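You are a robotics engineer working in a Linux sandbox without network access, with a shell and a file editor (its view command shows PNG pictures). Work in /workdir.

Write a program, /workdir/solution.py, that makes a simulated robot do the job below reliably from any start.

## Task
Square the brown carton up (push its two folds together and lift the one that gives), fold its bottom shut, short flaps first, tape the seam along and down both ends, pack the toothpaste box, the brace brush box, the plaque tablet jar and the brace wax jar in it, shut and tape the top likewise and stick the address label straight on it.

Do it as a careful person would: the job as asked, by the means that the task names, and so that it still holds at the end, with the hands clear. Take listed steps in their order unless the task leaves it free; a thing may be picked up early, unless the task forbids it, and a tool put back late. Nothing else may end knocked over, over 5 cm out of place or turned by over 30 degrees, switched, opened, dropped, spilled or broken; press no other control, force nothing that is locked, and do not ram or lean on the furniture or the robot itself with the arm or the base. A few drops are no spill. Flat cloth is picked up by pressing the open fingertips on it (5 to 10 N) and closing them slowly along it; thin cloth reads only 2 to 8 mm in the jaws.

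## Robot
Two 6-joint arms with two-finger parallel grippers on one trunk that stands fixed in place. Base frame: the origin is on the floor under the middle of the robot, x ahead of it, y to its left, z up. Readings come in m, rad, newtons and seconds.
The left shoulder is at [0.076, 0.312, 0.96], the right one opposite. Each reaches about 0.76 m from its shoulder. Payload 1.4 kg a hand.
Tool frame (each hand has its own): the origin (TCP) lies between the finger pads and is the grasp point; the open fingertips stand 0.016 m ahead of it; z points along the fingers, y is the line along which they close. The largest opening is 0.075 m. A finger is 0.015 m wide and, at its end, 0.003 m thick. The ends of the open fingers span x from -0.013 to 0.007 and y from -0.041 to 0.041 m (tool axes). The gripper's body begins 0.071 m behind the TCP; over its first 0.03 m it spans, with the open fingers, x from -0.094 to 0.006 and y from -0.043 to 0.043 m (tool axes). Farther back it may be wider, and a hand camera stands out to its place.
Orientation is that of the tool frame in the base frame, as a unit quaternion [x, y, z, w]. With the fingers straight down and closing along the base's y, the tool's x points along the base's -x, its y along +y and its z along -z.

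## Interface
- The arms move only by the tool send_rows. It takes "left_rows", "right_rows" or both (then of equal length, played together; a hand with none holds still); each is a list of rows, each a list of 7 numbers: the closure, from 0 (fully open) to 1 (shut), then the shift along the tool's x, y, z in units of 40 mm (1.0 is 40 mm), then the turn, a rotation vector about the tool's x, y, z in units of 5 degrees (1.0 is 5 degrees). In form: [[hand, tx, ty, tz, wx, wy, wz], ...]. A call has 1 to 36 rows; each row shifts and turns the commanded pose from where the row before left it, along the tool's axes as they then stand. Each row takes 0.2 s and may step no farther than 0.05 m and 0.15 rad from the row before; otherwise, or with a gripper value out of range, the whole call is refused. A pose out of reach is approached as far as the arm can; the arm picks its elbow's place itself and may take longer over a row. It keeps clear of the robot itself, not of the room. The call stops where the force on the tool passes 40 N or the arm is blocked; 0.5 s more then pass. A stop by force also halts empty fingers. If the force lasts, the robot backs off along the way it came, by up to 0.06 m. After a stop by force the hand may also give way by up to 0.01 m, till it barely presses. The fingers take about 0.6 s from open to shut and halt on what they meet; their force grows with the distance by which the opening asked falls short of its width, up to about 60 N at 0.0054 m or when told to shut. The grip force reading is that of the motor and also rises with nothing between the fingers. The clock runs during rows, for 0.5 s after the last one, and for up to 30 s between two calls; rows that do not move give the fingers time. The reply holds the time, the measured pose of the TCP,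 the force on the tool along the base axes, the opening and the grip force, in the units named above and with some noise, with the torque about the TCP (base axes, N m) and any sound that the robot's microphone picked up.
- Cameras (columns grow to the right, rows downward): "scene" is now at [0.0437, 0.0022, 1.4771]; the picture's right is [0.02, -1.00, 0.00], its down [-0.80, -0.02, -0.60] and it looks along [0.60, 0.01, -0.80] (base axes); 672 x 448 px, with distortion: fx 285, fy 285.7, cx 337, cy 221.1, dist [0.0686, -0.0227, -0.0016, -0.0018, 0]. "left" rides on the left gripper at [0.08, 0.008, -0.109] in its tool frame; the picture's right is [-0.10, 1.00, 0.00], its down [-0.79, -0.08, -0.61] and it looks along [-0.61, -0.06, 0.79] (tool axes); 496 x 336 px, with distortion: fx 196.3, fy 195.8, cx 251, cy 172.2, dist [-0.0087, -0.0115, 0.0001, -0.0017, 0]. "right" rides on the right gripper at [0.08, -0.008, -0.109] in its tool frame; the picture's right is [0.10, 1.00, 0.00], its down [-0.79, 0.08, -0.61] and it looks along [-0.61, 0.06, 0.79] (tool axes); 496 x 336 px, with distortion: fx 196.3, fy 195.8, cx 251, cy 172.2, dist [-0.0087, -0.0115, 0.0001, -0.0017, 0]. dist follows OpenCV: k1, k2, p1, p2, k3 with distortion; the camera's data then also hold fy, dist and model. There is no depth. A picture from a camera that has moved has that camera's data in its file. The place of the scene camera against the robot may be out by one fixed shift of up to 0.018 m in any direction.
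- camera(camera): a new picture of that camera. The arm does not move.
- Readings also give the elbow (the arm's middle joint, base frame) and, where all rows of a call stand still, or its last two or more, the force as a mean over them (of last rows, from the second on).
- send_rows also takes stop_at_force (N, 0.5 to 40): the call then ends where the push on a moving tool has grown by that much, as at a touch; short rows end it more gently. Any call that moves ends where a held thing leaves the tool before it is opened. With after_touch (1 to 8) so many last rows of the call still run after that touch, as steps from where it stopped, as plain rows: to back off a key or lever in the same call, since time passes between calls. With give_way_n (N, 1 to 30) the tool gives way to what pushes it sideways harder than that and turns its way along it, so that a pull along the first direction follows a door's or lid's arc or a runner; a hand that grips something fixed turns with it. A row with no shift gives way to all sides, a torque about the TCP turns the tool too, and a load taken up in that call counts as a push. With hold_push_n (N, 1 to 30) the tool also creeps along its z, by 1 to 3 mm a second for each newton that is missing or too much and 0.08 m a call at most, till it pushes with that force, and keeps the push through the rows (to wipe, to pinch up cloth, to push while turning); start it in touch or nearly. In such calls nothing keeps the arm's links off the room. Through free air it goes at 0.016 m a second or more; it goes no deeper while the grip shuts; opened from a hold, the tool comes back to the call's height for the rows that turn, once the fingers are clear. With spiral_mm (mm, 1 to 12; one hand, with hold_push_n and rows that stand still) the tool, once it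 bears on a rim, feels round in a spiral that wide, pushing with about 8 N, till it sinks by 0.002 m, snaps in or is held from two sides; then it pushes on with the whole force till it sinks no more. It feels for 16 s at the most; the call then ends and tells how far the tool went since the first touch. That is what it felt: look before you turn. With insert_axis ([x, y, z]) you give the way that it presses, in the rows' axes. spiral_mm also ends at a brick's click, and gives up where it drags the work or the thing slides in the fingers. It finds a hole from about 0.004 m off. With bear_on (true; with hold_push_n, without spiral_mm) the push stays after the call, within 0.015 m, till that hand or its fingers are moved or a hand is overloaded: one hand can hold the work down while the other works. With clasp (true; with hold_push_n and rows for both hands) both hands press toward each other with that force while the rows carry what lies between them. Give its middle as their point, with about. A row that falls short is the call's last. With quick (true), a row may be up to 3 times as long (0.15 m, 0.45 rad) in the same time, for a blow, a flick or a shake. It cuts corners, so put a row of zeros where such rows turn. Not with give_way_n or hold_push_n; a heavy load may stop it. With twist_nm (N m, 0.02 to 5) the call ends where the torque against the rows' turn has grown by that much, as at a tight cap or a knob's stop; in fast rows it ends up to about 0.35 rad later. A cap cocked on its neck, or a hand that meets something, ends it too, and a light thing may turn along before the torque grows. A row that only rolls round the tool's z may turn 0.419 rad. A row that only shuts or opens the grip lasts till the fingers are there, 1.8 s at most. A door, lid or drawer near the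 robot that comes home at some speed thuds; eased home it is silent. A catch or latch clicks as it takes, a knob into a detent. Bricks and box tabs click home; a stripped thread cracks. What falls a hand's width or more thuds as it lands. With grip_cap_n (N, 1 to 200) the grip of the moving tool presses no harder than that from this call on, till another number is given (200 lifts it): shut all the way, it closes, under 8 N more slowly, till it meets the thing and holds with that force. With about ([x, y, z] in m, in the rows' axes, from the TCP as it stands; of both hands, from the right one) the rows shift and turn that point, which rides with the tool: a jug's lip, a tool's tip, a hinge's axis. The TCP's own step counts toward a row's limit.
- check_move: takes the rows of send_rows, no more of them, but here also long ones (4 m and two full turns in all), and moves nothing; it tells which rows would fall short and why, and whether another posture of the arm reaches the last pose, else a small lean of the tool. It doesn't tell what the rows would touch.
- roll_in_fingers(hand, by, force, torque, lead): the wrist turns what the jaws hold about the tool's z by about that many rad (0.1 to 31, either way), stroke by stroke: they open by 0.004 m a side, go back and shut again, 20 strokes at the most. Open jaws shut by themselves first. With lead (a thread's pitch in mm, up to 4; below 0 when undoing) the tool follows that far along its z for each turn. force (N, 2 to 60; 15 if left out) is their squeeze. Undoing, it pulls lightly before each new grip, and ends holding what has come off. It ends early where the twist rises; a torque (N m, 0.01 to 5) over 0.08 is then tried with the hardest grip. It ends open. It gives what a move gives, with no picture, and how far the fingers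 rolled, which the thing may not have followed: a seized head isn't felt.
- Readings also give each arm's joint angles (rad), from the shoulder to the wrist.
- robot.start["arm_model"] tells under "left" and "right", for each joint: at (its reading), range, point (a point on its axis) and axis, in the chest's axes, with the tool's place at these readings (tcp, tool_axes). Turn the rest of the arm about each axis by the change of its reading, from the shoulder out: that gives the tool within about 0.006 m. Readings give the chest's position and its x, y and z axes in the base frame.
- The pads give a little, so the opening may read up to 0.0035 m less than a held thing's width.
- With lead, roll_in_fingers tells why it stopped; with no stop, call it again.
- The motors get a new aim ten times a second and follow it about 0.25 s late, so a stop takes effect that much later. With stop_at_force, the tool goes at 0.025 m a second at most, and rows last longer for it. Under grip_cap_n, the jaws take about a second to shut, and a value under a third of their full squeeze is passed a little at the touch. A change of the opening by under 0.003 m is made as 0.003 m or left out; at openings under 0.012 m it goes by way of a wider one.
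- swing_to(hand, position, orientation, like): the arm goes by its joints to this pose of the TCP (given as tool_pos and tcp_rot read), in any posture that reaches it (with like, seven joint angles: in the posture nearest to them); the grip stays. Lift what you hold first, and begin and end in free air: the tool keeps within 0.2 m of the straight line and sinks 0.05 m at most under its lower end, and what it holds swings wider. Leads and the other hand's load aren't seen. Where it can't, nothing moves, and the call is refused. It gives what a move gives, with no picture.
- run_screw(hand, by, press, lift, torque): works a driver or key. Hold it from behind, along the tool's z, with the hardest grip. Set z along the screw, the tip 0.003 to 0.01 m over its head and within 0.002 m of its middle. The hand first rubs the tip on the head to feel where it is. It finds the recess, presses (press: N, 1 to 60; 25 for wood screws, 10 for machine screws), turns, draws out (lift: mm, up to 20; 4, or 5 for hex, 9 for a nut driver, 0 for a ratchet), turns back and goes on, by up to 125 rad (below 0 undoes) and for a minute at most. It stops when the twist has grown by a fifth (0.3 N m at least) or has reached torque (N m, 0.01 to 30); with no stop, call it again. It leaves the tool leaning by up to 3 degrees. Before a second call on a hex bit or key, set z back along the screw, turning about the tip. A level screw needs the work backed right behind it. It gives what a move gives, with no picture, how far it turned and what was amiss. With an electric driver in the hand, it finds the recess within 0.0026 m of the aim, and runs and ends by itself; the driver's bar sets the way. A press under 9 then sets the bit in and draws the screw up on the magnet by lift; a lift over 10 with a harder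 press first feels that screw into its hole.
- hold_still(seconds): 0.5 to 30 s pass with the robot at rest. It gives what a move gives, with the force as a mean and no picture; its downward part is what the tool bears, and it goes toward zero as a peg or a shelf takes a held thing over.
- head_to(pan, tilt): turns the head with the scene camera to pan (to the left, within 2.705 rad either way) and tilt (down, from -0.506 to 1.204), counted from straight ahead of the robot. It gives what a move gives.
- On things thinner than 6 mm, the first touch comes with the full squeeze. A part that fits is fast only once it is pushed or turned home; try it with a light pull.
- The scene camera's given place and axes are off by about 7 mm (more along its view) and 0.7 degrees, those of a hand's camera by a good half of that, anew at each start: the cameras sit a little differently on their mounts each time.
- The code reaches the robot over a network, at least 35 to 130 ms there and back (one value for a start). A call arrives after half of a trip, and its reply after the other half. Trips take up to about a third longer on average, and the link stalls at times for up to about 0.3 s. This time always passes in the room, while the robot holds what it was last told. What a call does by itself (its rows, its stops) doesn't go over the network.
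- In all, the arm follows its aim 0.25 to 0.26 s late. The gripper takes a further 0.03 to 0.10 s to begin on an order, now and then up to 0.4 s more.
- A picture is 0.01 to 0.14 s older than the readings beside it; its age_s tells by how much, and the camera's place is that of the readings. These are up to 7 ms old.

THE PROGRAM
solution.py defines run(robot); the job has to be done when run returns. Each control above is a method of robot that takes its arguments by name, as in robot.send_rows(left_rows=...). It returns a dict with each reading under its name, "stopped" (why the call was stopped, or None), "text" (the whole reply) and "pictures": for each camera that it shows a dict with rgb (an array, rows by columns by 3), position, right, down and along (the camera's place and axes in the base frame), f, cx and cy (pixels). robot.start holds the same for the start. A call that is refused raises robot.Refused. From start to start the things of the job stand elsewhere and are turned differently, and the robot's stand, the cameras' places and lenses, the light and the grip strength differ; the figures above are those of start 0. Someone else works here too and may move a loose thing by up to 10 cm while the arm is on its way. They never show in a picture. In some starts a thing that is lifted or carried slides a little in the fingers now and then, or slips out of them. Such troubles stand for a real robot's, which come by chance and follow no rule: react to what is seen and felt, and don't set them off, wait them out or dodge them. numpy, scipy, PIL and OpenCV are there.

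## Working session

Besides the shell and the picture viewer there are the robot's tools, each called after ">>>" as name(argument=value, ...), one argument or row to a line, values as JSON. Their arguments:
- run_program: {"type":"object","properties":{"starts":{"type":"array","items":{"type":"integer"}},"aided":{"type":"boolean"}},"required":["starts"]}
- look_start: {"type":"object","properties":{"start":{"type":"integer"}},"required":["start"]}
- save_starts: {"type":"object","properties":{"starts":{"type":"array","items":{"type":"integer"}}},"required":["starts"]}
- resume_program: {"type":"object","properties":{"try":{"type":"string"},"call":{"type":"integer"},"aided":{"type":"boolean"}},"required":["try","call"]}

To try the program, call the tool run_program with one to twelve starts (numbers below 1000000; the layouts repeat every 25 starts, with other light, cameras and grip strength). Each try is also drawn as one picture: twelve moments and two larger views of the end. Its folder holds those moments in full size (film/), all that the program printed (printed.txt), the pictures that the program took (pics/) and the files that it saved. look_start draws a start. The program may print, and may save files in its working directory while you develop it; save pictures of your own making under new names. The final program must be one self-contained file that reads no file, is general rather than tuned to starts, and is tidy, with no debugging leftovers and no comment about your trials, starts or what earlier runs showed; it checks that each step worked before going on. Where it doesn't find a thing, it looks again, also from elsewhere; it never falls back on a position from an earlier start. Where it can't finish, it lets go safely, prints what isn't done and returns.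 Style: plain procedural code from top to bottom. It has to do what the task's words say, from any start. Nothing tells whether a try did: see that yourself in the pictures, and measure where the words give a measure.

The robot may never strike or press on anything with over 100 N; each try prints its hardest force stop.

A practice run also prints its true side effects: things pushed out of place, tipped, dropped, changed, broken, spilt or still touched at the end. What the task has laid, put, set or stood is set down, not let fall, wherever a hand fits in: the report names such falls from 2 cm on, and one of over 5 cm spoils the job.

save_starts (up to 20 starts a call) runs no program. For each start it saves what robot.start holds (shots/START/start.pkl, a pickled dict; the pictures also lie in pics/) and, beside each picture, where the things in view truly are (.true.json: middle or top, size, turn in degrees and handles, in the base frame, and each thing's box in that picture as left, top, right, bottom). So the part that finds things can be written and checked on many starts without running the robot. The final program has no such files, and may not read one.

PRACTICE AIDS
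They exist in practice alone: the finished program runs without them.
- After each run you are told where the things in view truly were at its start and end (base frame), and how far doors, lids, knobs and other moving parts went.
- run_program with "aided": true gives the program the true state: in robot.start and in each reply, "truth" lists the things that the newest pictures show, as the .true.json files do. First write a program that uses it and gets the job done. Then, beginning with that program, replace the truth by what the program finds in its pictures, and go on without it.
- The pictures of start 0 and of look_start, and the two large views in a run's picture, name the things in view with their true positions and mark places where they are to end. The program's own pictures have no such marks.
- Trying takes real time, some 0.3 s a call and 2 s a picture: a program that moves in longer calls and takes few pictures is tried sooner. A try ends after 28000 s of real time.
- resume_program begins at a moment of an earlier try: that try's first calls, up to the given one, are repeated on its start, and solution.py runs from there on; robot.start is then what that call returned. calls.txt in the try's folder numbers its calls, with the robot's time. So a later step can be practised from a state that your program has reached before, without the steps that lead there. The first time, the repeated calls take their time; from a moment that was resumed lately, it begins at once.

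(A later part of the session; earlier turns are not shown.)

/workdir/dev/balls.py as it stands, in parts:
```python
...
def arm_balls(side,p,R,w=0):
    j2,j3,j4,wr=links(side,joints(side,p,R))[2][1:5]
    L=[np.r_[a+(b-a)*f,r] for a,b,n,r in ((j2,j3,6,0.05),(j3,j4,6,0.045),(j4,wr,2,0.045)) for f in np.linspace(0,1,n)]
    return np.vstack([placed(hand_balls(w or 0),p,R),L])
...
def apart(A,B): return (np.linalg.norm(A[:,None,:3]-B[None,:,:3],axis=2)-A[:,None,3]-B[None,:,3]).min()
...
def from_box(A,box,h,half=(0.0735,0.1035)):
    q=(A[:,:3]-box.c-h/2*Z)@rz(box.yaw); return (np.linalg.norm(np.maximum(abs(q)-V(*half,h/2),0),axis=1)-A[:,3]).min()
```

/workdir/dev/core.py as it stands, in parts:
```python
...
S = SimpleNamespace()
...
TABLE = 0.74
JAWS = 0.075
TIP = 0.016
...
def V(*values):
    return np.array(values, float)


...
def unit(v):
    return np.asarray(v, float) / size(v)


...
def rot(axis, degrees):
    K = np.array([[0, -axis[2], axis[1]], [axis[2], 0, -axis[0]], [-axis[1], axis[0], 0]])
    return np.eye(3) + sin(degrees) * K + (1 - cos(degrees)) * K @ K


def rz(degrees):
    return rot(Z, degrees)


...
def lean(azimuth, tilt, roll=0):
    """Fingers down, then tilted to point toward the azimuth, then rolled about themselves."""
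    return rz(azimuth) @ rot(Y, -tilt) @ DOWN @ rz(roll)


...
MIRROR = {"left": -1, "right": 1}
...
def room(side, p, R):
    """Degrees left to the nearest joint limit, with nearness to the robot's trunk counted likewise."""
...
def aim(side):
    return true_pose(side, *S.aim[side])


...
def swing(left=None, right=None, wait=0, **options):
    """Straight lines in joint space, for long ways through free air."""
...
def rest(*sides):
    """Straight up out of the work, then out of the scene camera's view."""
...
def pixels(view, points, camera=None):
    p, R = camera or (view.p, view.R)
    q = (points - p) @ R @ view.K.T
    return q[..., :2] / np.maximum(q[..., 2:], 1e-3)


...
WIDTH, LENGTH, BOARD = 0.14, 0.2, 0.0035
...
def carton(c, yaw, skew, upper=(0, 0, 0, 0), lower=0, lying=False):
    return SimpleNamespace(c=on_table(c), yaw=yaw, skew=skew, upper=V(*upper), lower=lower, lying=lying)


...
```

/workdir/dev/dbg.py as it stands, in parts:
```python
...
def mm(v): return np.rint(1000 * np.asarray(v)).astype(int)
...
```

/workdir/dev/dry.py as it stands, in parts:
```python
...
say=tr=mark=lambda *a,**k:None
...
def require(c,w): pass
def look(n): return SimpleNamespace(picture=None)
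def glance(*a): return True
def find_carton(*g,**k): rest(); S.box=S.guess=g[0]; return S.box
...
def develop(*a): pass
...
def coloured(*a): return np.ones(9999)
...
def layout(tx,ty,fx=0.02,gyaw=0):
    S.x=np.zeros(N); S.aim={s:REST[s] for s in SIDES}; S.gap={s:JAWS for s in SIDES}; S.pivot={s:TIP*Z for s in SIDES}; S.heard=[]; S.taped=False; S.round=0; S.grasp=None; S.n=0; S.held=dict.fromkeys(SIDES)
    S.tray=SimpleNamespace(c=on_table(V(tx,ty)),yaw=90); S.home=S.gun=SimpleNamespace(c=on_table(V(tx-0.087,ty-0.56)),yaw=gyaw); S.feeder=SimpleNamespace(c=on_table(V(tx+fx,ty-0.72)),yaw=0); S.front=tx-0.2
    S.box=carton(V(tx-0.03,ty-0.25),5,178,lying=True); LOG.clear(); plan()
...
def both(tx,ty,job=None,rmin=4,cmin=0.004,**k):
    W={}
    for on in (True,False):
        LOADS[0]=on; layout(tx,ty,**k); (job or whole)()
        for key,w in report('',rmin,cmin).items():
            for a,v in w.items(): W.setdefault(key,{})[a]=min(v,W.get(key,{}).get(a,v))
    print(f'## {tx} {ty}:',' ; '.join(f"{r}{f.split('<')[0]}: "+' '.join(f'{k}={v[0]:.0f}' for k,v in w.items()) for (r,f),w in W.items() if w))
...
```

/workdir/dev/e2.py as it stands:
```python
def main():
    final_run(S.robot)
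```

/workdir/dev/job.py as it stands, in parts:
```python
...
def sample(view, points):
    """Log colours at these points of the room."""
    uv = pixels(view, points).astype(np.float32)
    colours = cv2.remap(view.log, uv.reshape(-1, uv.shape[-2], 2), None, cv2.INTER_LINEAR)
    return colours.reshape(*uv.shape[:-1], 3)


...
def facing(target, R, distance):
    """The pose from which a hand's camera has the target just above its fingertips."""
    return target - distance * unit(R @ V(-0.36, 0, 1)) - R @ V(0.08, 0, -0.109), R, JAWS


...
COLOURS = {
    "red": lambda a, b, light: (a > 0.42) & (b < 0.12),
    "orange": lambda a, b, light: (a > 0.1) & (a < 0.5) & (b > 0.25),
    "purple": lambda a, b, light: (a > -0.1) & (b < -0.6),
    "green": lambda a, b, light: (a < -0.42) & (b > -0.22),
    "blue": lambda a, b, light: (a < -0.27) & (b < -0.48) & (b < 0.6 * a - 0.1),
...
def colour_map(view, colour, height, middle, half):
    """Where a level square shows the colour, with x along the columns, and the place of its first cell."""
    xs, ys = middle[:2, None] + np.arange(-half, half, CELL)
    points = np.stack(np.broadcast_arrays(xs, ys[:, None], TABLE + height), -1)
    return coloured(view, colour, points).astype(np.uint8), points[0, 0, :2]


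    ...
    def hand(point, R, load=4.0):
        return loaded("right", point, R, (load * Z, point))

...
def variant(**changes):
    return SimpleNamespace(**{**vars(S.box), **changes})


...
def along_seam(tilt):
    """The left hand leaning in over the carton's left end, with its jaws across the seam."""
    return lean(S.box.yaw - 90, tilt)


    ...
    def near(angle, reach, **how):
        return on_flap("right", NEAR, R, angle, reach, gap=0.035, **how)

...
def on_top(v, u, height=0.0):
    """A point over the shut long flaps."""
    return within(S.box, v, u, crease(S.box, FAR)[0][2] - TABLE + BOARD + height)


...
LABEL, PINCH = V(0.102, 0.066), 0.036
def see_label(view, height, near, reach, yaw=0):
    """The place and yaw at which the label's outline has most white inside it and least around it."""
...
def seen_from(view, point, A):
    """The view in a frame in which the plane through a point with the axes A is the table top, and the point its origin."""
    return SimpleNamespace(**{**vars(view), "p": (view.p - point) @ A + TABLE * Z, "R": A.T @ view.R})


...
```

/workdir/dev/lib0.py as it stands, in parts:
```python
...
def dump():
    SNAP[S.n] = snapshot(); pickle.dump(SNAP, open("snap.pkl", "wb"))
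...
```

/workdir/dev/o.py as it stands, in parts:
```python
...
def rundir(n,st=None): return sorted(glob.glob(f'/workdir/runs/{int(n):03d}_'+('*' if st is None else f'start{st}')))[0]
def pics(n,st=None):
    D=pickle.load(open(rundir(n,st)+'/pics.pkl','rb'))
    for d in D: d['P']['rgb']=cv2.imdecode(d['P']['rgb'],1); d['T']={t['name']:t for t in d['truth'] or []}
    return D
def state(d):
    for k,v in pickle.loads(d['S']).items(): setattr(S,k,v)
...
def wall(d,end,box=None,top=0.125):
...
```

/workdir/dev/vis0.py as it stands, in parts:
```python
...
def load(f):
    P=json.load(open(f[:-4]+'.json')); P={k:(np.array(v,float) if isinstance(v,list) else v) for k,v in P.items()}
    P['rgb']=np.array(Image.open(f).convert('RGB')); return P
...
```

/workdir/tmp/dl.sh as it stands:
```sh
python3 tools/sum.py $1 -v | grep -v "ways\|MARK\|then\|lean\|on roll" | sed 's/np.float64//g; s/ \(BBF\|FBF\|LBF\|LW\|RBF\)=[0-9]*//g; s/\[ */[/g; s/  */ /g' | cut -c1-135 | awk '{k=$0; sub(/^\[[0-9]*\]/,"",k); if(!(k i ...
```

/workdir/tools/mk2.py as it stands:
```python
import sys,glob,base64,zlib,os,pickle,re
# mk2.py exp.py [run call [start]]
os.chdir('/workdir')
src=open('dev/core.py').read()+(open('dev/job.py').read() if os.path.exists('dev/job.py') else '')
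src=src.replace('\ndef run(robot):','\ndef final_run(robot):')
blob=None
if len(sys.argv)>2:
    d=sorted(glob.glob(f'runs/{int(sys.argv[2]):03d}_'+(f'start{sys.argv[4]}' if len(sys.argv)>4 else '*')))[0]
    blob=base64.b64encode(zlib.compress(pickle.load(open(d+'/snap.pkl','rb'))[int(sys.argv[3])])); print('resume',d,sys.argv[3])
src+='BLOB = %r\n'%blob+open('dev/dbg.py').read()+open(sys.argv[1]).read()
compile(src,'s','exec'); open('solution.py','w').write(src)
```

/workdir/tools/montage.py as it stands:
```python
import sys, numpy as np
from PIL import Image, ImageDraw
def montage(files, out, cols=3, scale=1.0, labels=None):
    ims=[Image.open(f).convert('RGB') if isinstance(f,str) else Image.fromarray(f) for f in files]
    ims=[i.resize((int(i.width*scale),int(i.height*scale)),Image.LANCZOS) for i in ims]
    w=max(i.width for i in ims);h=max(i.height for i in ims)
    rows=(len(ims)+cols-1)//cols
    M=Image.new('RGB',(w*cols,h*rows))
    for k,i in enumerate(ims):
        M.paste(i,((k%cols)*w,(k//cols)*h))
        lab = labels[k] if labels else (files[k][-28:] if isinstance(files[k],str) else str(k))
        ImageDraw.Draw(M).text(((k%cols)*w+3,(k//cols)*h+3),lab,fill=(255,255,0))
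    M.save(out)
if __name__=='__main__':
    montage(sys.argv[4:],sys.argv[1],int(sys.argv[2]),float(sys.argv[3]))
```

```bash
cd /workdir && cat > tmp/t.py <<'E'
exec(open('/workdir/dev/o.py').read())
out=[]; labs=[]
for dr in sorted(glob.glob('/workdir/runs/09[458]_*')+glob.glob('/workdir/runs/10[48]_*')+glob.glob('/workdir/runs/122_*')):
    L=open(dr+'/log.txt').read()
    m=re.findall(r'\[(\d+)\]\s+(?:in hand|MISHAP the label is not in)',L)
    if not m: continue
    run,st=re.search(r'(\d+)_start(\d+)',dr).groups(); D=pics(run,st)
    keep=[]
    for tag,pat in (('hand',r'(?:in hand|MISHAP the label is not in)'),('feed',r'label \['),('closer','closer'),('top','on top')):
        m=re.findall(r'\[(\d+)\]\s+'+pat,L)
        if m:
            d=[d for d in D if d['n']<=int(m[0]) and d['name']==('right' if tag in('feed','closer') else 'left')][-1]; keep.append((tag,d))
    out.append((run,st,keep))
pickle.dump(out,open('/workdir/tmp/labels.pkl','wb')); print(len(out))
E
python3 tmp/t.py; cat > tmp/t.py <<'E'
exec(open('/workdir/dev/o.py').read())
out=pickle.load(open('/workdir/tmp/labels.pkl','rb')); ims=[]; names=[]
for run,st,keep in out:
    d=dict(keep)['hand']; state(d); v=develop(d['name'],d['P'])
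    S.reply=getattr(S,'reply',None)
    A=rz(S.box.yaw+90)@rot(Y,66); p,R=aim('right'); pt=p+R[:,2]*TIP+PINCH*A[:,0]
    w=seen_from(v,pt,A); row=[]
    g=np.stack(np.meshgrid(np.linspace(-.02,.04,20),np.linspace(-.02,.02,20),[TABLE]),-1)[:,:,0]
    c=sample(w,g)-S.tint['left']; c=c.reshape(-1,3); l=c.mean(1); k=l>np.median(l)
    print(run,st,'a %.2f b %.2f light %.2f  p25 %.2f'%((c[k,0]-c[k,1]).mean(),(c[k,1]-c[k,2]).mean(),l[k].mean(),np.percentile(l,25)),'tint %.2f'%S.tint['left'].mean())
    xs=np.arange(-.1,.1,.001); G=np.stack(np.meshgrid(xs,xs,[TABLE]),-1)[:,:,0]
    ims.append(cv2.remap(v.rgb,pixels(w,G).astype(np.float32),None,cv2.INTER_LINEAR)); names.append(f'{run}/{st}')
montage(ims,'/workdir/tmp/m.png',8,1.0,names)
E
python3 tmp/t.py
```

```text
24
094 14 a -0.20 b -0.30 light 0.42  p25 0.29 tint 4.84
095 17 a -0.21 b -0.30 light 0.55  p25 0.37 tint 4.67
095 7 a -0.21 b -0.30 light 0.45  p25 0.32 tint 4.84
098 10 a -0.20 b -0.30 light 0.56  p25 0.39 tint 4.86
098 11 a -0.19 b -0.29 light 0.47  p25 0.28 tint 4.71
098 12 a -0.21 b -0.30 light 0.49  p25 0.38 tint 4.68
098 8 a -0.19 b -0.31 light 0.49  p25 0.25 tint 4.79
104 1 a -0.20 b -0.30 light 0.58  p25 0.45 tint 4.66
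104 13 a -0.20 b -0.30 light 0.55  p25 0.40 tint 4.77
104 15 a -0.19 b -0.30 light 0.49  p25 0.37 tint 4.93
104 18 a -0.20 b -0.30 light 0.55  p25 0.36 tint 4.73
104 19 a -0.19 b -0.30 light 0.45  p25 0.17 tint 4.98
108 0 a -0.20 b -0.30 light 0.51  p25 0.42 tint 4.67
108 16 a -0.21 b -0.30 light 0.52  p25 0.34 tint 4.66
108 3 a -0.20 b -0.31 light 0.58  p25 0.44 tint 4.79
108 4 a -0.21 b -0.30 light 0.43  p25 0.29 tint 4.69
108 5 a -0.19 b -0.30 light 0.42  p25 0.30 tint 5.11
108 6 a -0.20 b -0.30 light 0.55  p25 0.40 tint 4.70
122 1127 a -0.20 b -0.30 light 0.49  p25 0.36 tint 4.76
122 1231 a -0.19 b -0.30 light 0.54  p25 0.34 tint 4.88
122 1339 a -0.20 b -0.29 light 0.36  p25 0.24 tint 4.86
122 1444 a -0.20 b -0.30 light 0.50  p25 0.26 tint 4.85
122 1548 a -0.19 b -0.30 light 0.26  p25 0.14 tint 4.96
122 1660 a -0.21 b -0.29 light 0.50  p25 0.37 tint 4.82
```

View /workdir/tmp/m.png

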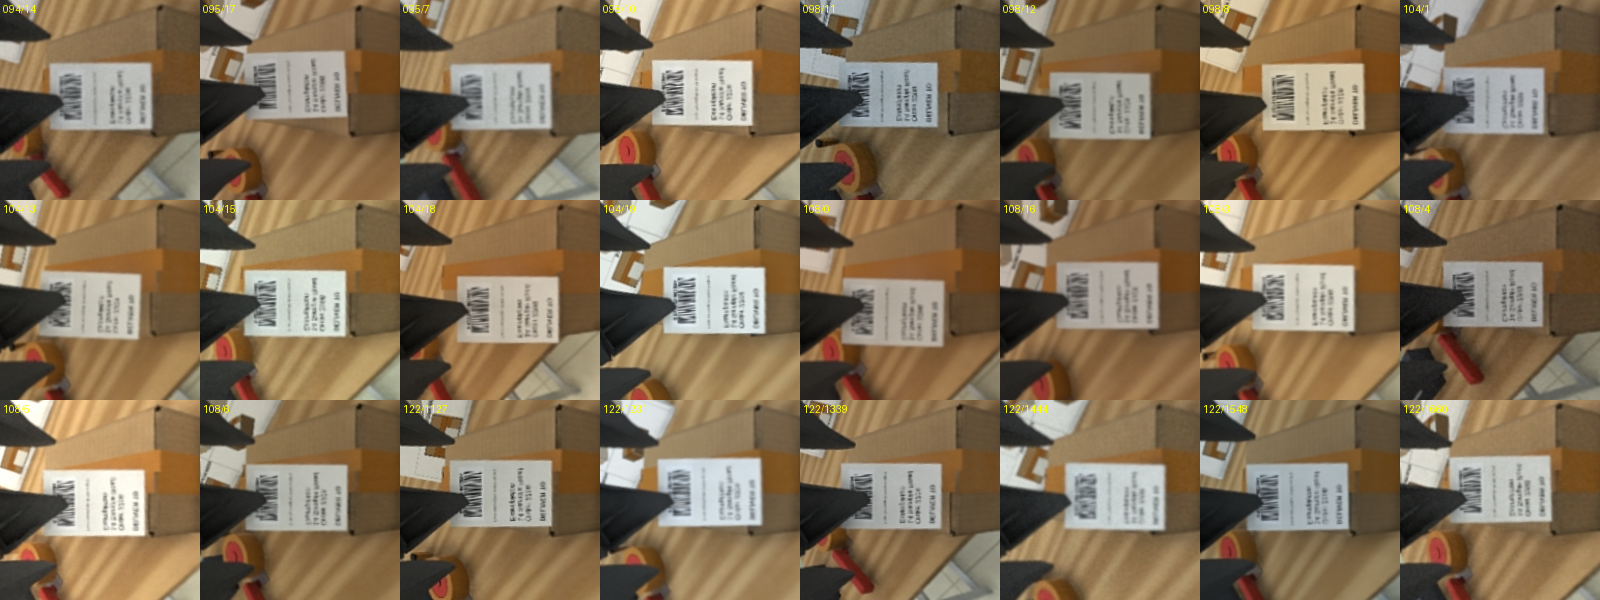

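```bash
cd /workdir && cat > tmp/t.py <<'E'
exec(open('/workdir/dev/o.py').read())
out=pickle.load(open('/workdir/tmp/labels.pkl','rb')); TH=(0.35,0.25,0.1,-0.1,-0.3); res={}
for run,st,keep in out:
  for tag,d in keep:
    state(d); v=develop(d['name'],d['P']); row=[]
    for th in TH:
        COLOURS['white']=lambda a,b,l:(b<-.15)&(l>th)
        if tag=='hand':
            A=rz(S.box.yaw+90)@rot(Y,66); p,R=aim('right'); L=see_label(seen_from(v,p+R[:,2]*TIP+PINCH*A[:,0],A),0,np.zeros(3),.03)
        elif tag=='top': L=see_label(v,on_top(0,0)[2]-TABLE,on_top(-.03,0),.05,S.box.yaw+90)
        elif tag=='feed': L=see_label(v,.075,S.feeder.c-.03*X,.1); near=L or near
        else: L=see_label(v,.075,near.c,.015,near.yaw)
        row.append((L.score,*(L.c[:2]*1000),L.yaw) if L else (0,np.nan,np.nan,np.nan))
    res.setdefault(tag,[]).append(row)
for tag,r in res.items():
    r=np.array(r); print(tag,len(r))
    for k,th in enumerate(TH): print('  ',th,'score min %.2f med %.2f'%(r[:,k,0].min(),np.median(r[:,k,0])),'max dev from 0.1:',np.round(np.nanmax(abs(r[:,k,1:]-r[:,2,1:]),0),1),'mean',np.round(np.nanmean(r[:,k,1:]-r[:,2,1:],0),1))
E
timeout 560 python3 tmp/t.py
```

```text
hand 24
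   0.35 score min 0.00 med 0.70 max dev from 0.1: [1.5 1.5 2. ] mean [ 0.1  0.1 -0.1]
   0.25 score min 0.00 med 0.73 max dev from 0.1: [1.5 1.5 2. ] mean [-0.2  0.1  0. ]
   0.1 score min 0.71 med 0.78 max dev from 0.1: [0. 0. 0.] mean [0. 0. 0.]
   -0.1 score min 0.72 med 0.82 max dev from 0.1: [1.5 1.5 2. ] mean [-0.   0.3  0.1]
   -0.3 score min 0.73 med 0.82 max dev from 0.1: [1.5 1.5 2. ] mean [-0.1  0.3  0.1]
feed 24
   0.35 score min 0.80 med 0.87 max dev from 0.1: [1.5 1.5 1. ] mean [-0.2 -0.1  0. ]
   0.25 score min 0.83 med 0.87 max dev from 0.1: [1.5 1.5 1. ] mean [-0.2 -0.1 -0. ]
   0.1 score min 0.81 med 0.87 max dev from 0.1: [0. 0. 0.] mean [0. 0. 0.]
   -0.1 score min 0.77 med 0.85 max dev from 0.1: [1.5 1.5 1. ] mean [ 0.1 -0.1  0. ]
   -0.3 score min 0.74 med 0.81 max dev from 0.1: [1.5 1.5 1. ] mean [ 0.4 -0.1 -0.2]
closer 24
   0.35 score min 0.58 med 0.68 max dev from 0.1: [3.  1.5 3. ] mean [-1.3 -0.1  0.8]
   0.25 score min 0.55 med 0.66 max dev from 0.1: [1.5 1.5 1. ] mean [-0.5 -0.2  0.3]
   0.1 score min 0.50 med 0.62 max dev from 0.1: [0. 0. 0.] mean [0. 0. 0.]
   -0.1 score min 0.46 med 0.57 max dev from 0.1: [4.5 1.5 6. ] mean [ 1.2  0.1 -1.3]
   -0.3 score min 0.00 med 0.51 max dev from 0.1: [6.  4.5 6. ] mean [ 2.4  0.3 -1.7]
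top 23
   0.35 score min 0.77 med 0.83 max dev from 0.1: [1.5 1.5 0. ] mean [0.3 0.2 0. ]
   0.25 score min 0.82 med 0.84 max dev from 0.1: [1.5 1.5 0. ] mean [0.1 0.1 0. ]
   0.1 score min 0.81 med 0.84 max dev from 0.1: [0. 0. 0.] mean [0. 0. 0.]
   -0.1 score min 0.81 med 0.84 max dev from 0.1: [0. 0. 0.] mean [0. 0. 0.]
   -0.3 score min 0.81 med 0.84 max dev from 0.1: [0. 0. 0.] mean [0. 0. 0.]
```

```bash
cd /workdir && python3 - <<'E'
import sys; sys.path.insert(0,'tools'); from ed import Ed
e=Ed('job')
e('''    "white": lambda a, b, light: (b < -0.15) & (light > 0.25),
''','''    "white": lambda a, b, light: (b < -0.15) & (light > 0.28),
    "pale": lambda a, b, light: (b < -0.15) & (light > -0.15),
''')
e('''def see_label(view, height, near, reach, yaw=0):
    """The place and yaw at which the label's outline has most white inside it and least around it."""
    mask, origin = colour_map(view, "white", height,''','''def see_label(view, height, near, reach, yaw=0, colour="white"):
    """The place and yaw at which the label's outline has most of the paper's colour inside it and least around it."""
    mask, origin = colour_map(view, colour, height,''')
e('''if label.score > 0.45)''','''if label.score > 0.42)''')
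e('''0, np.zeros(3), 0.03)
    S.held["right"] = label and "label"
''','''0, np.zeros(3), 0.03, colour="pale")
    if not label:
        rest()
        S.held["right"] = None if see_label(look("scene"), 0.075, S.feeder.c, 0.15) else "label"
''')
e('''0.05, S.box.yaw + 90)''','''0.05, S.box.yaw + 90, "pale")''')
E
cat > tmp/t.py <<'E'
exec(open('/workdir/dev/o.py').read())
for run,st in [(122,s) for s in (1127,1231,1339,1444,1548,1660)]+[(108,s) for s in (0,3,4,5,6,16)]:
    D=[d for d in pics(run,st) if d['name']=='scene']; state(D[-1]); o=[]
    L=open(rundir(run,st)+'/log.txt').read(); ns=[int(n) for n in re.findall(r'\[(\d+)\]\s+gun scene',L)]
    for d in [d for d in D if d['n']==ns[-1]]+[D[-1]]:
        l=see_label(develop('scene',d['P']),.075,S.feeder.c,.15); o.append(l and (mm(l.c[:2]),round(l.score,2)))
    print(run,st,o)
E
python3 tmp/t.py; cat tmp/ends.py | head -20
```

```text
122 1127 [(array([ 421, -490]), 0.78), (array([ 421, -490]), 0.78)]
122 1231 [(array([ 504, -436]), 0.84), (array([ 504, -436]), 0.84)]
122 1339 [(array([ 506, -481]), 0.79), (array([ 506, -481]), 0.79)]
122 1444 [(array([ 416, -496]), 0.73), (array([ 416, -496]), 0.73)]
122 1548 [(array([ 467, -429]), 0.85), (array([ 420, -591]), 0.43)]
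122 1660 [(array([ 451, -425]), 0.84), (array([ 451, -425]), 0.84)]
108 0 [(array([ 510, -472]), 0.78), (array([ 510, -472]), 0.78)]
108 3 [(array([ 473, -472]), 0.82), (array([ 473, -472]), 0.82)]
108 4 [(array([ 513, -370]), 0.83), (array([ 513, -370]), 0.83)]
108 5 [(array([ 504, -468]), 0.83), (array([ 672, -540]), 0.56)]
108 6 [(array([ 508, -432]), 0.85), (array([ 508, -432]), 0.85)]
108 16 [(array([ 362, -475]), 0.76), (array([ 362, -475]), 0.76)]
import sys,glob,os,cv2,numpy as np
sys.path[:0]=['/workdir/tools']
from montage import montage
run=int(sys.argv[1]); starts=sys.argv[2:] or [d.split('start')[1] for d in sorted(glob.glob(f'/workdir/runs/{run:03d}_start*'))]
ims=[];L=[]
for s in starts:
    d=f'/workdir/runs/{run:03d}_start{s}'
    im=cv2.imread(d+'/film.png')[...,::-1]
    ims.append(im[600:1000]); L.append(s)
montage(ims,'/workdir/tmp/m.png',1,1.0,L)
```

```bash
cd /workdir && python3 - <<'E'
import sys; sys.path.insert(0,'tools'); from ed import Ed
e=Ed('job')
e('see_label(look("scene"), 0.075, S.feeder.c, 0.15) else','see_label(look("scene"), 0.075, S.feeder.c, 0.1) else')
E
python3 - <<'E'
import cv2
im=cv2.imread('/workdir/runs/122_start1127/film.png'); print(im.shape)
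E
ls runs/122_start1127/film; grep -n "MARK tape\|seam\|rip\|snap" runs/122_start1127/log.txt | cut -c1-120 | head -30
```

```text
(1000, 1280, 3)
00_0s.png
01_58s.png
02_129s.png
03_241s.png
04_408s.png
05_537s.png
06_584s.png
07_725s.png
08_904s.png
09_1063s.png
10_1147s.png
11_1261s.png
161:[241]   seam 1.0
162:[241] MARK tape [464 -15] yaw 55.5 skew 92.9 [90 90 90 90] err  
338:[498]   seam 1.0
339:[498] MARK tape [461 -13] yaw 53.2 skew 87.9 [90 90 90 90] err  
```

View /workdir/runs/122_start1127/film.png

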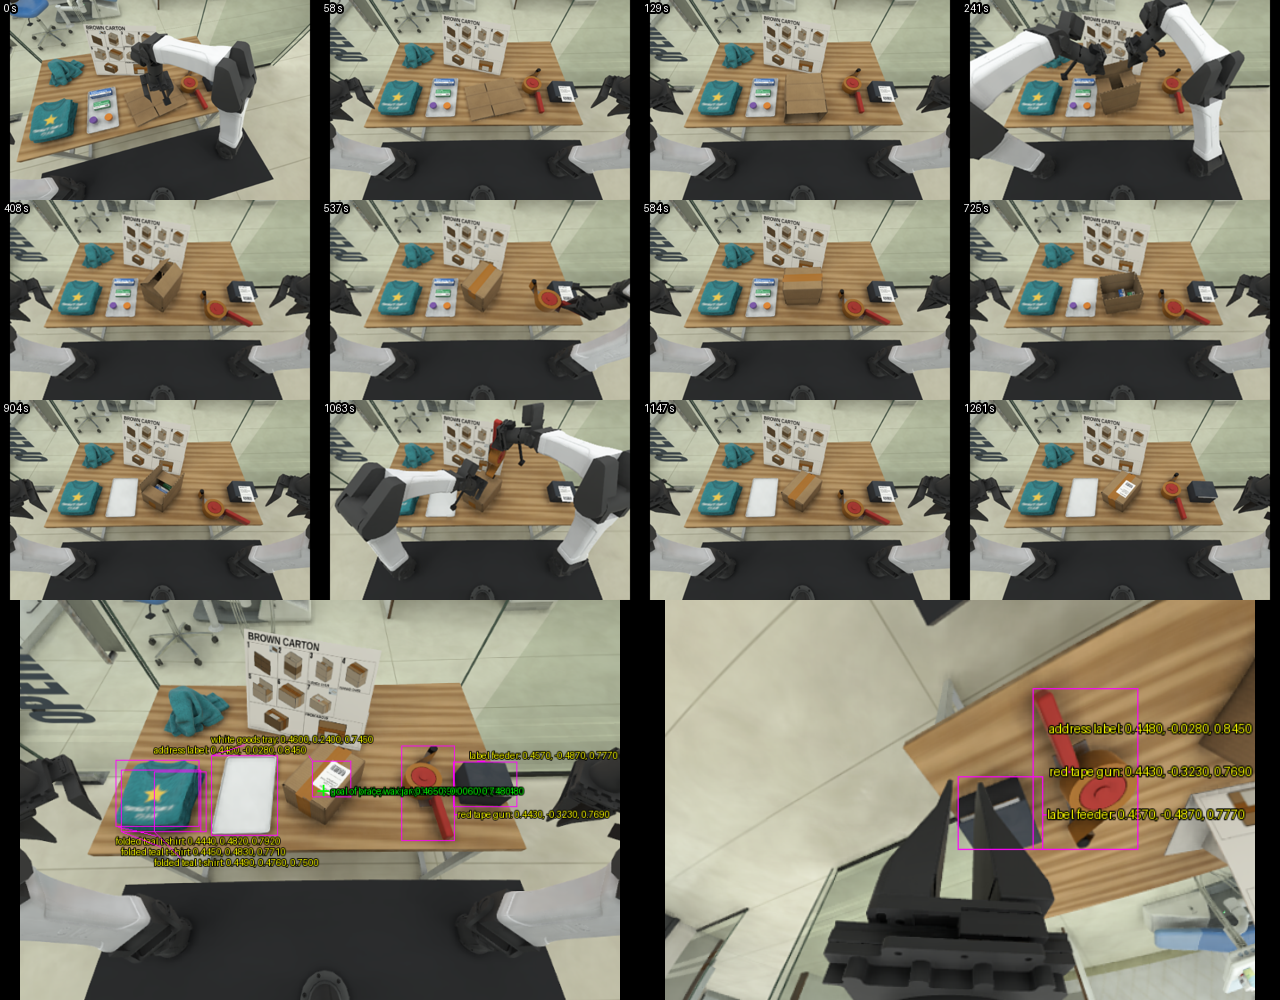

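```bash
cd /workdir && cat > tmp/tails.py <<'E'
exec(open('/workdir/dev/o.py').read())
run=int(sys.argv[1]); ims=[]; names=[]
for dr in sorted(glob.glob(f'/workdir/runs/{run:03d}_start*')):
    st=dr.split('start')[1]; L=open(dr+'/log.txt').read(); D=pics(run,st)
    n=int(re.findall(r'\[(\d+)\] MARK filled',L)[0])
    for side,end in (('left',1),('right',-1)):
        d=[d for d in D if d['n']<=n and d['name']==side][-1]; ims.append(wall(d,end)); names.append(f'{st} {side}')
    n=int(re.findall(r'\[(\d+)\] MARK gun',L)[0]); d=[d for d in D if d['n']>n and d['name']=='left'][0]; ims.append(wall(d,1)); names.append('top left')
montage(ims,'/workdir/tmp/m.png',6,1.0,names)
E
python3 tmp/tails.py 122
```

```text
(no output)
```

View /workdir/tmp/m.png

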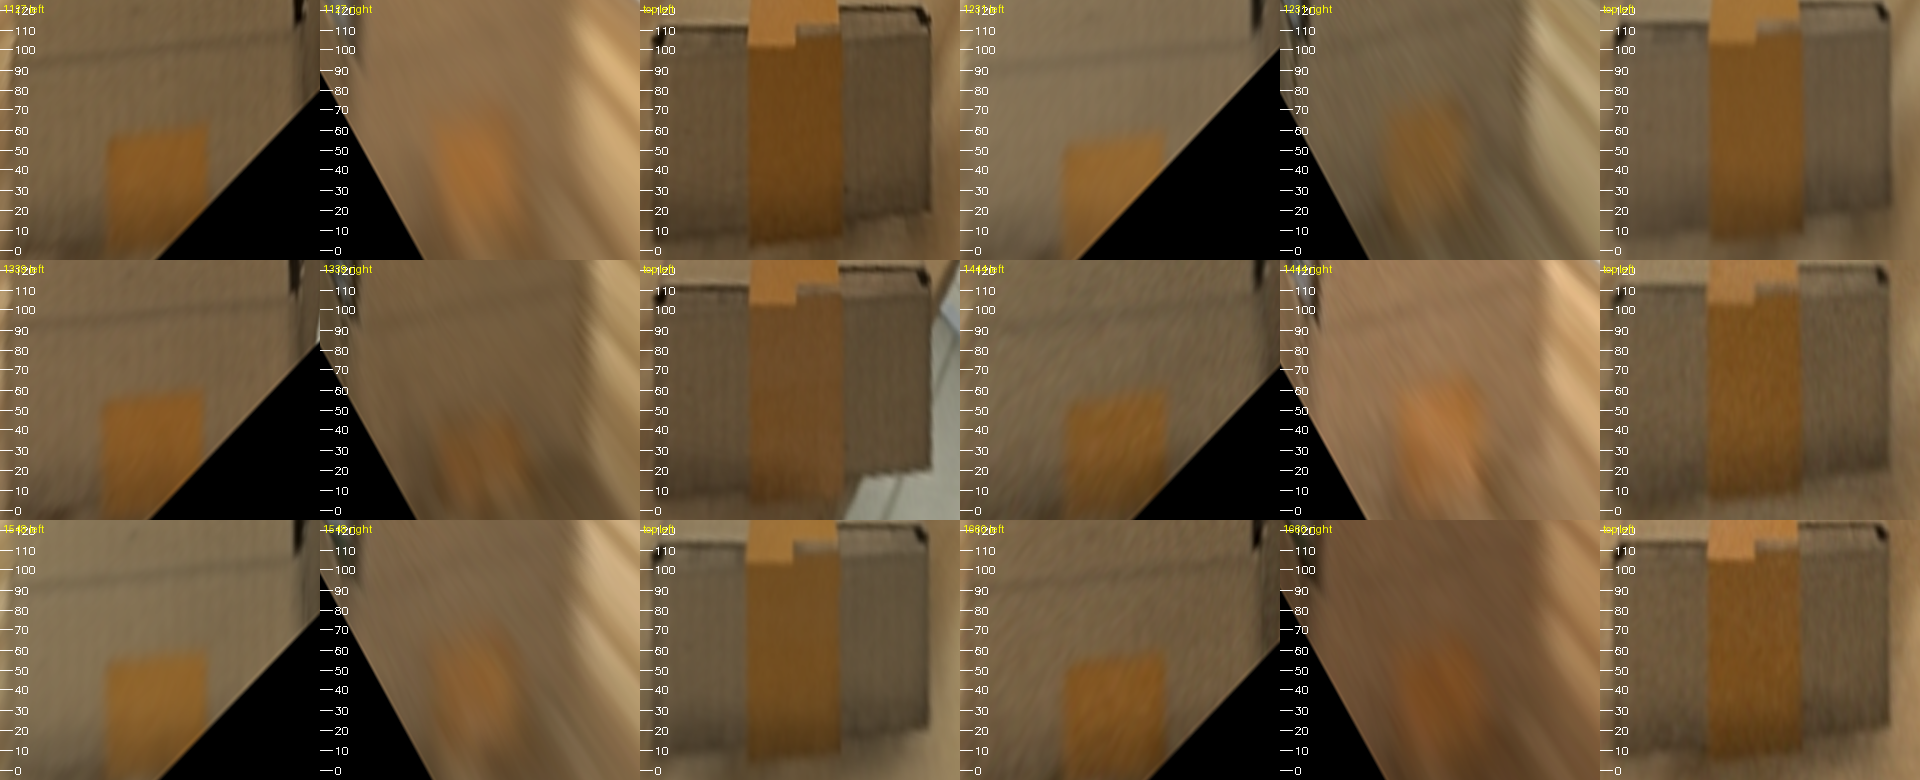

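```bash
cd /workdir && cat > tmp/t.py <<'E'
exec(open('/workdir/dev/dry.py').read())
for az,tilt,d in ((100,30,.25),(110,25,.25),(120,20,.25),(110,35,.25),(120,30,.22),(100,40,.22)):
  row=[]
  for tx,ty in ((.41,.24),(.46,.19),(.51,.24),(.56,.34)):
    layout(tx,ty); t=S.tray.c
    card=np.array([(t[0]+0.20+0.6*z+0.02,y,TABLE+z-0.01,0.02) for z in np.arange(0,0.3,0.03) for y in t[1]-0.25+np.arange(-0.2,0.21,0.03)])
    for lower in (0,90):
        S.box=carton(S.bench.c,54,90,upper=(90,)*4,lower=lower); T=on_top(0,-.1035,-.02); p,R,_=facing(T,lean(az,tilt),d); A=arm_balls('right',p,R,JAWS)
        eye=p+R@V(.08,0,-.109); n=rz(54)@-Y
        row.append(f"{room('right',p,R):.0f}/{1000*apart(A,card):.0f}/{1000*from_box(A,S.box,on_top(0,0)[2]-TABLE):.0f}/{unit(eye-T)@n:.2f}")
  print(az,tilt,d,' '.join(row))
E
python3 tmp/t.py
```

```text
100 30 0.25 -16/146/74/0.55 -10/110/74/0.55 -19/180/74/0.55 -13/145/74/0.55 -16/223/74/0.55 -10/187/74/0.55 -14/266/74/0.55 -10/231/74/0.55
110 25 0.25 -20/144/80/0.58 -14/109/80/0.58 -22/179/80/0.58 -16/143/80/0.58 -19/221/80/0.58 -13/186/80/0.58 -18/264/80/0.58 -12/228/80/0.58
120 20 0.25 -22/145/84/0.58 -16/111/84/0.58 -24/180/84/0.58 -18/144/84/0.58 -21/222/84/0.58 -16/187/84/0.58 -20/265/84/0.58 -14/230/84/0.58
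110 35 0.25 -22/133/75/0.68 -16/98/75/0.68 -25/167/75/0.68 -19/131/75/0.68 -22/210/75/0.68 -15/175/75/0.68 -19/253/75/0.68 -13/218/75/0.68
120 30 0.22 -22/120/56/0.70 -16/84/56/0.70 -25/153/56/0.70 -19/118/56/0.70 -22/196/56/0.70 -16/161/56/0.70 -20/252/56/0.70 -14/217/56/0.70
100 40 0.22 -14/133/46/0.62 -10/97/46/0.62 -18/167/46/0.62 -11/132/46/0.62 -13/210/46/0.62 -10/175/46/0.62 -11/253/46/0.62 -10/218/46/0.62
```

```bash
cd /workdir && cat > tmp/t.py <<'E'
exec(open('/workdir/dev/dry.py').read())
cases=[]
for tx,ty in ((.41,.24),(.46,.19),(.51,.24),(.56,.34)):
    layout(tx,ty)
    for lower in (0,90):
        S.box=carton(S.bench.c,54,90,upper=(90,)*4,lower=lower); cases.append((on_top(0,-.1035,-.02),S.box,on_top(0,0)[2]-TABLE))
res=[]; n=rz(54)@-Y
for az in range(40,111,10):
 for tilt in range(20,81,10):
  for roll in range(-90,91,30):
   for d in (.24,):
    rm=min(room('right',*facing(T,lean(az,tilt,roll),d)[:2]) for T,_,_ in cases)
    if rm>3:
        T,b,h=cases[1]; p,R,_=facing(T,lean(az,tilt,roll),d); eye=p+R@V(.08,0,-.109); A=arm_balls('right',p,R,JAWS)
        res.append((round(unit(eye-T)@n,2),az,tilt,roll,round(rm),round(1000*from_box(A,b,h)),round(1000*((A[12:,2]-A[12:,3]).min()-TABLE))))
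for r in sorted(res)[::-1][:14]: print(r)
E
python3 tmp/t.py | sed 's/np.float64//g'
```

```text
((0.57), 80, 60, -30, 7, 33, 113)
((0.55), 80, 50, -30, 12, 37, 155)
((0.55), 70, 80, -60, 12, 33, 60)
((0.52), 80, 40, -30, 15, 46, 170)
((0.47), 80, 30, -30, 3, 56, 170)
((0.44), 80, 70, 0, 18, 32, 59)
((0.43), 80, 80, 0, 8, 33, 15)
((0.43), 80, 60, 0, 24, 37, 103)
((0.43), 70, 80, -30, 12, 33, 27)
((0.43), 70, 70, -30, 21, 32, 70)
((0.43), 70, 60, -30, 28, 31, 113)
((0.43), 60, 80, -90, 5, 33, 73)
((0.41), 80, 50, 0, 18, 45, 145)
((0.41), 70, 50, -30, 28, 36, 155)
```

```bash
cd /workdir && python3 - <<'E'
import sys; sys.path.insert(0,'tools'); from ed import Ed
e=Ed('job')
e('''    find_carton(variant(upper=np.full(4, 90.0)), reach=0.04, flaps=1)
    seam = np.array([on_top(v, u) for v in (-0.008, 0.008) for u in np.linspace(-0.09, 0.09, 19)]); say("  seam", coloured(S.view, "orange", seam).mean())
    require(down and coloured(S.view, "orange", seam).mean() > 0.9, "the tape does not hold")
''','''    require(check_tape() and down, "the tape does not hold")
''')
e('''def tape():
''','''def check_tape():
    """Look at the seam from the head and at each end from a hand. Tells whether there is tape on all three."""
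    find_carton(variant(upper=np.full(4, 90.0)), reach=0.04, flaps=1)
    seam = np.array([on_top(v, u) for v in (-0.008, 0.008) for u in np.linspace(-0.09, 0.09, 19)])
    shares = [coloured(S.view, "orange", seam).mean()]
    for side, R in (("left", along_seam(25)), ("right", lean(80, 45, -30))):
        end = -MIRROR[side] * (LENGTH / 2 + BOARD)
        swing(**{side: facing(on_top(0, end, -0.02), R, 0.26)}, wait=1)
        view = look(side)
        there = glance(side, view)
        tail = np.array([on_top(v, end, -depth) for v in (-0.008, 0, 0.008) for depth in np.linspace(0.012, 0.03, 7)])
        shares.append(coloured(develop(side, view.picture), "orange", tail).mean()); say("  tail", side, there, round(shares[-1], 2))
        rest(side)
    pass; say("  seam", shares[0])
    return shares[0] > 0.9


def tape():
''')
E
cat > tmp/t.py <<'E'
exec(open('/workdir/dev/dry.py').read())
def job():
    for lower in (0,90):
        S.gun=S.parking; S.box=S.guess=carton(S.bench.c,54,90,upper=(90,)*4,lower=lower); S.view=None; check_tape()
for tx,ty in ((.41,.24),(.46,.19),(.51,.24),(.56,.34),(.46,.29)): both(tx,ty,job)
E
python3 tmp/t.py 2>&1 | tail; python3 tools/mk2.py dev/e2.py
```

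```text
## 0.41 0.24: 
## 0.46 0.19: 
## 0.51 0.24: 
## 0.56 0.34: 
## 0.46 0.29: 
```

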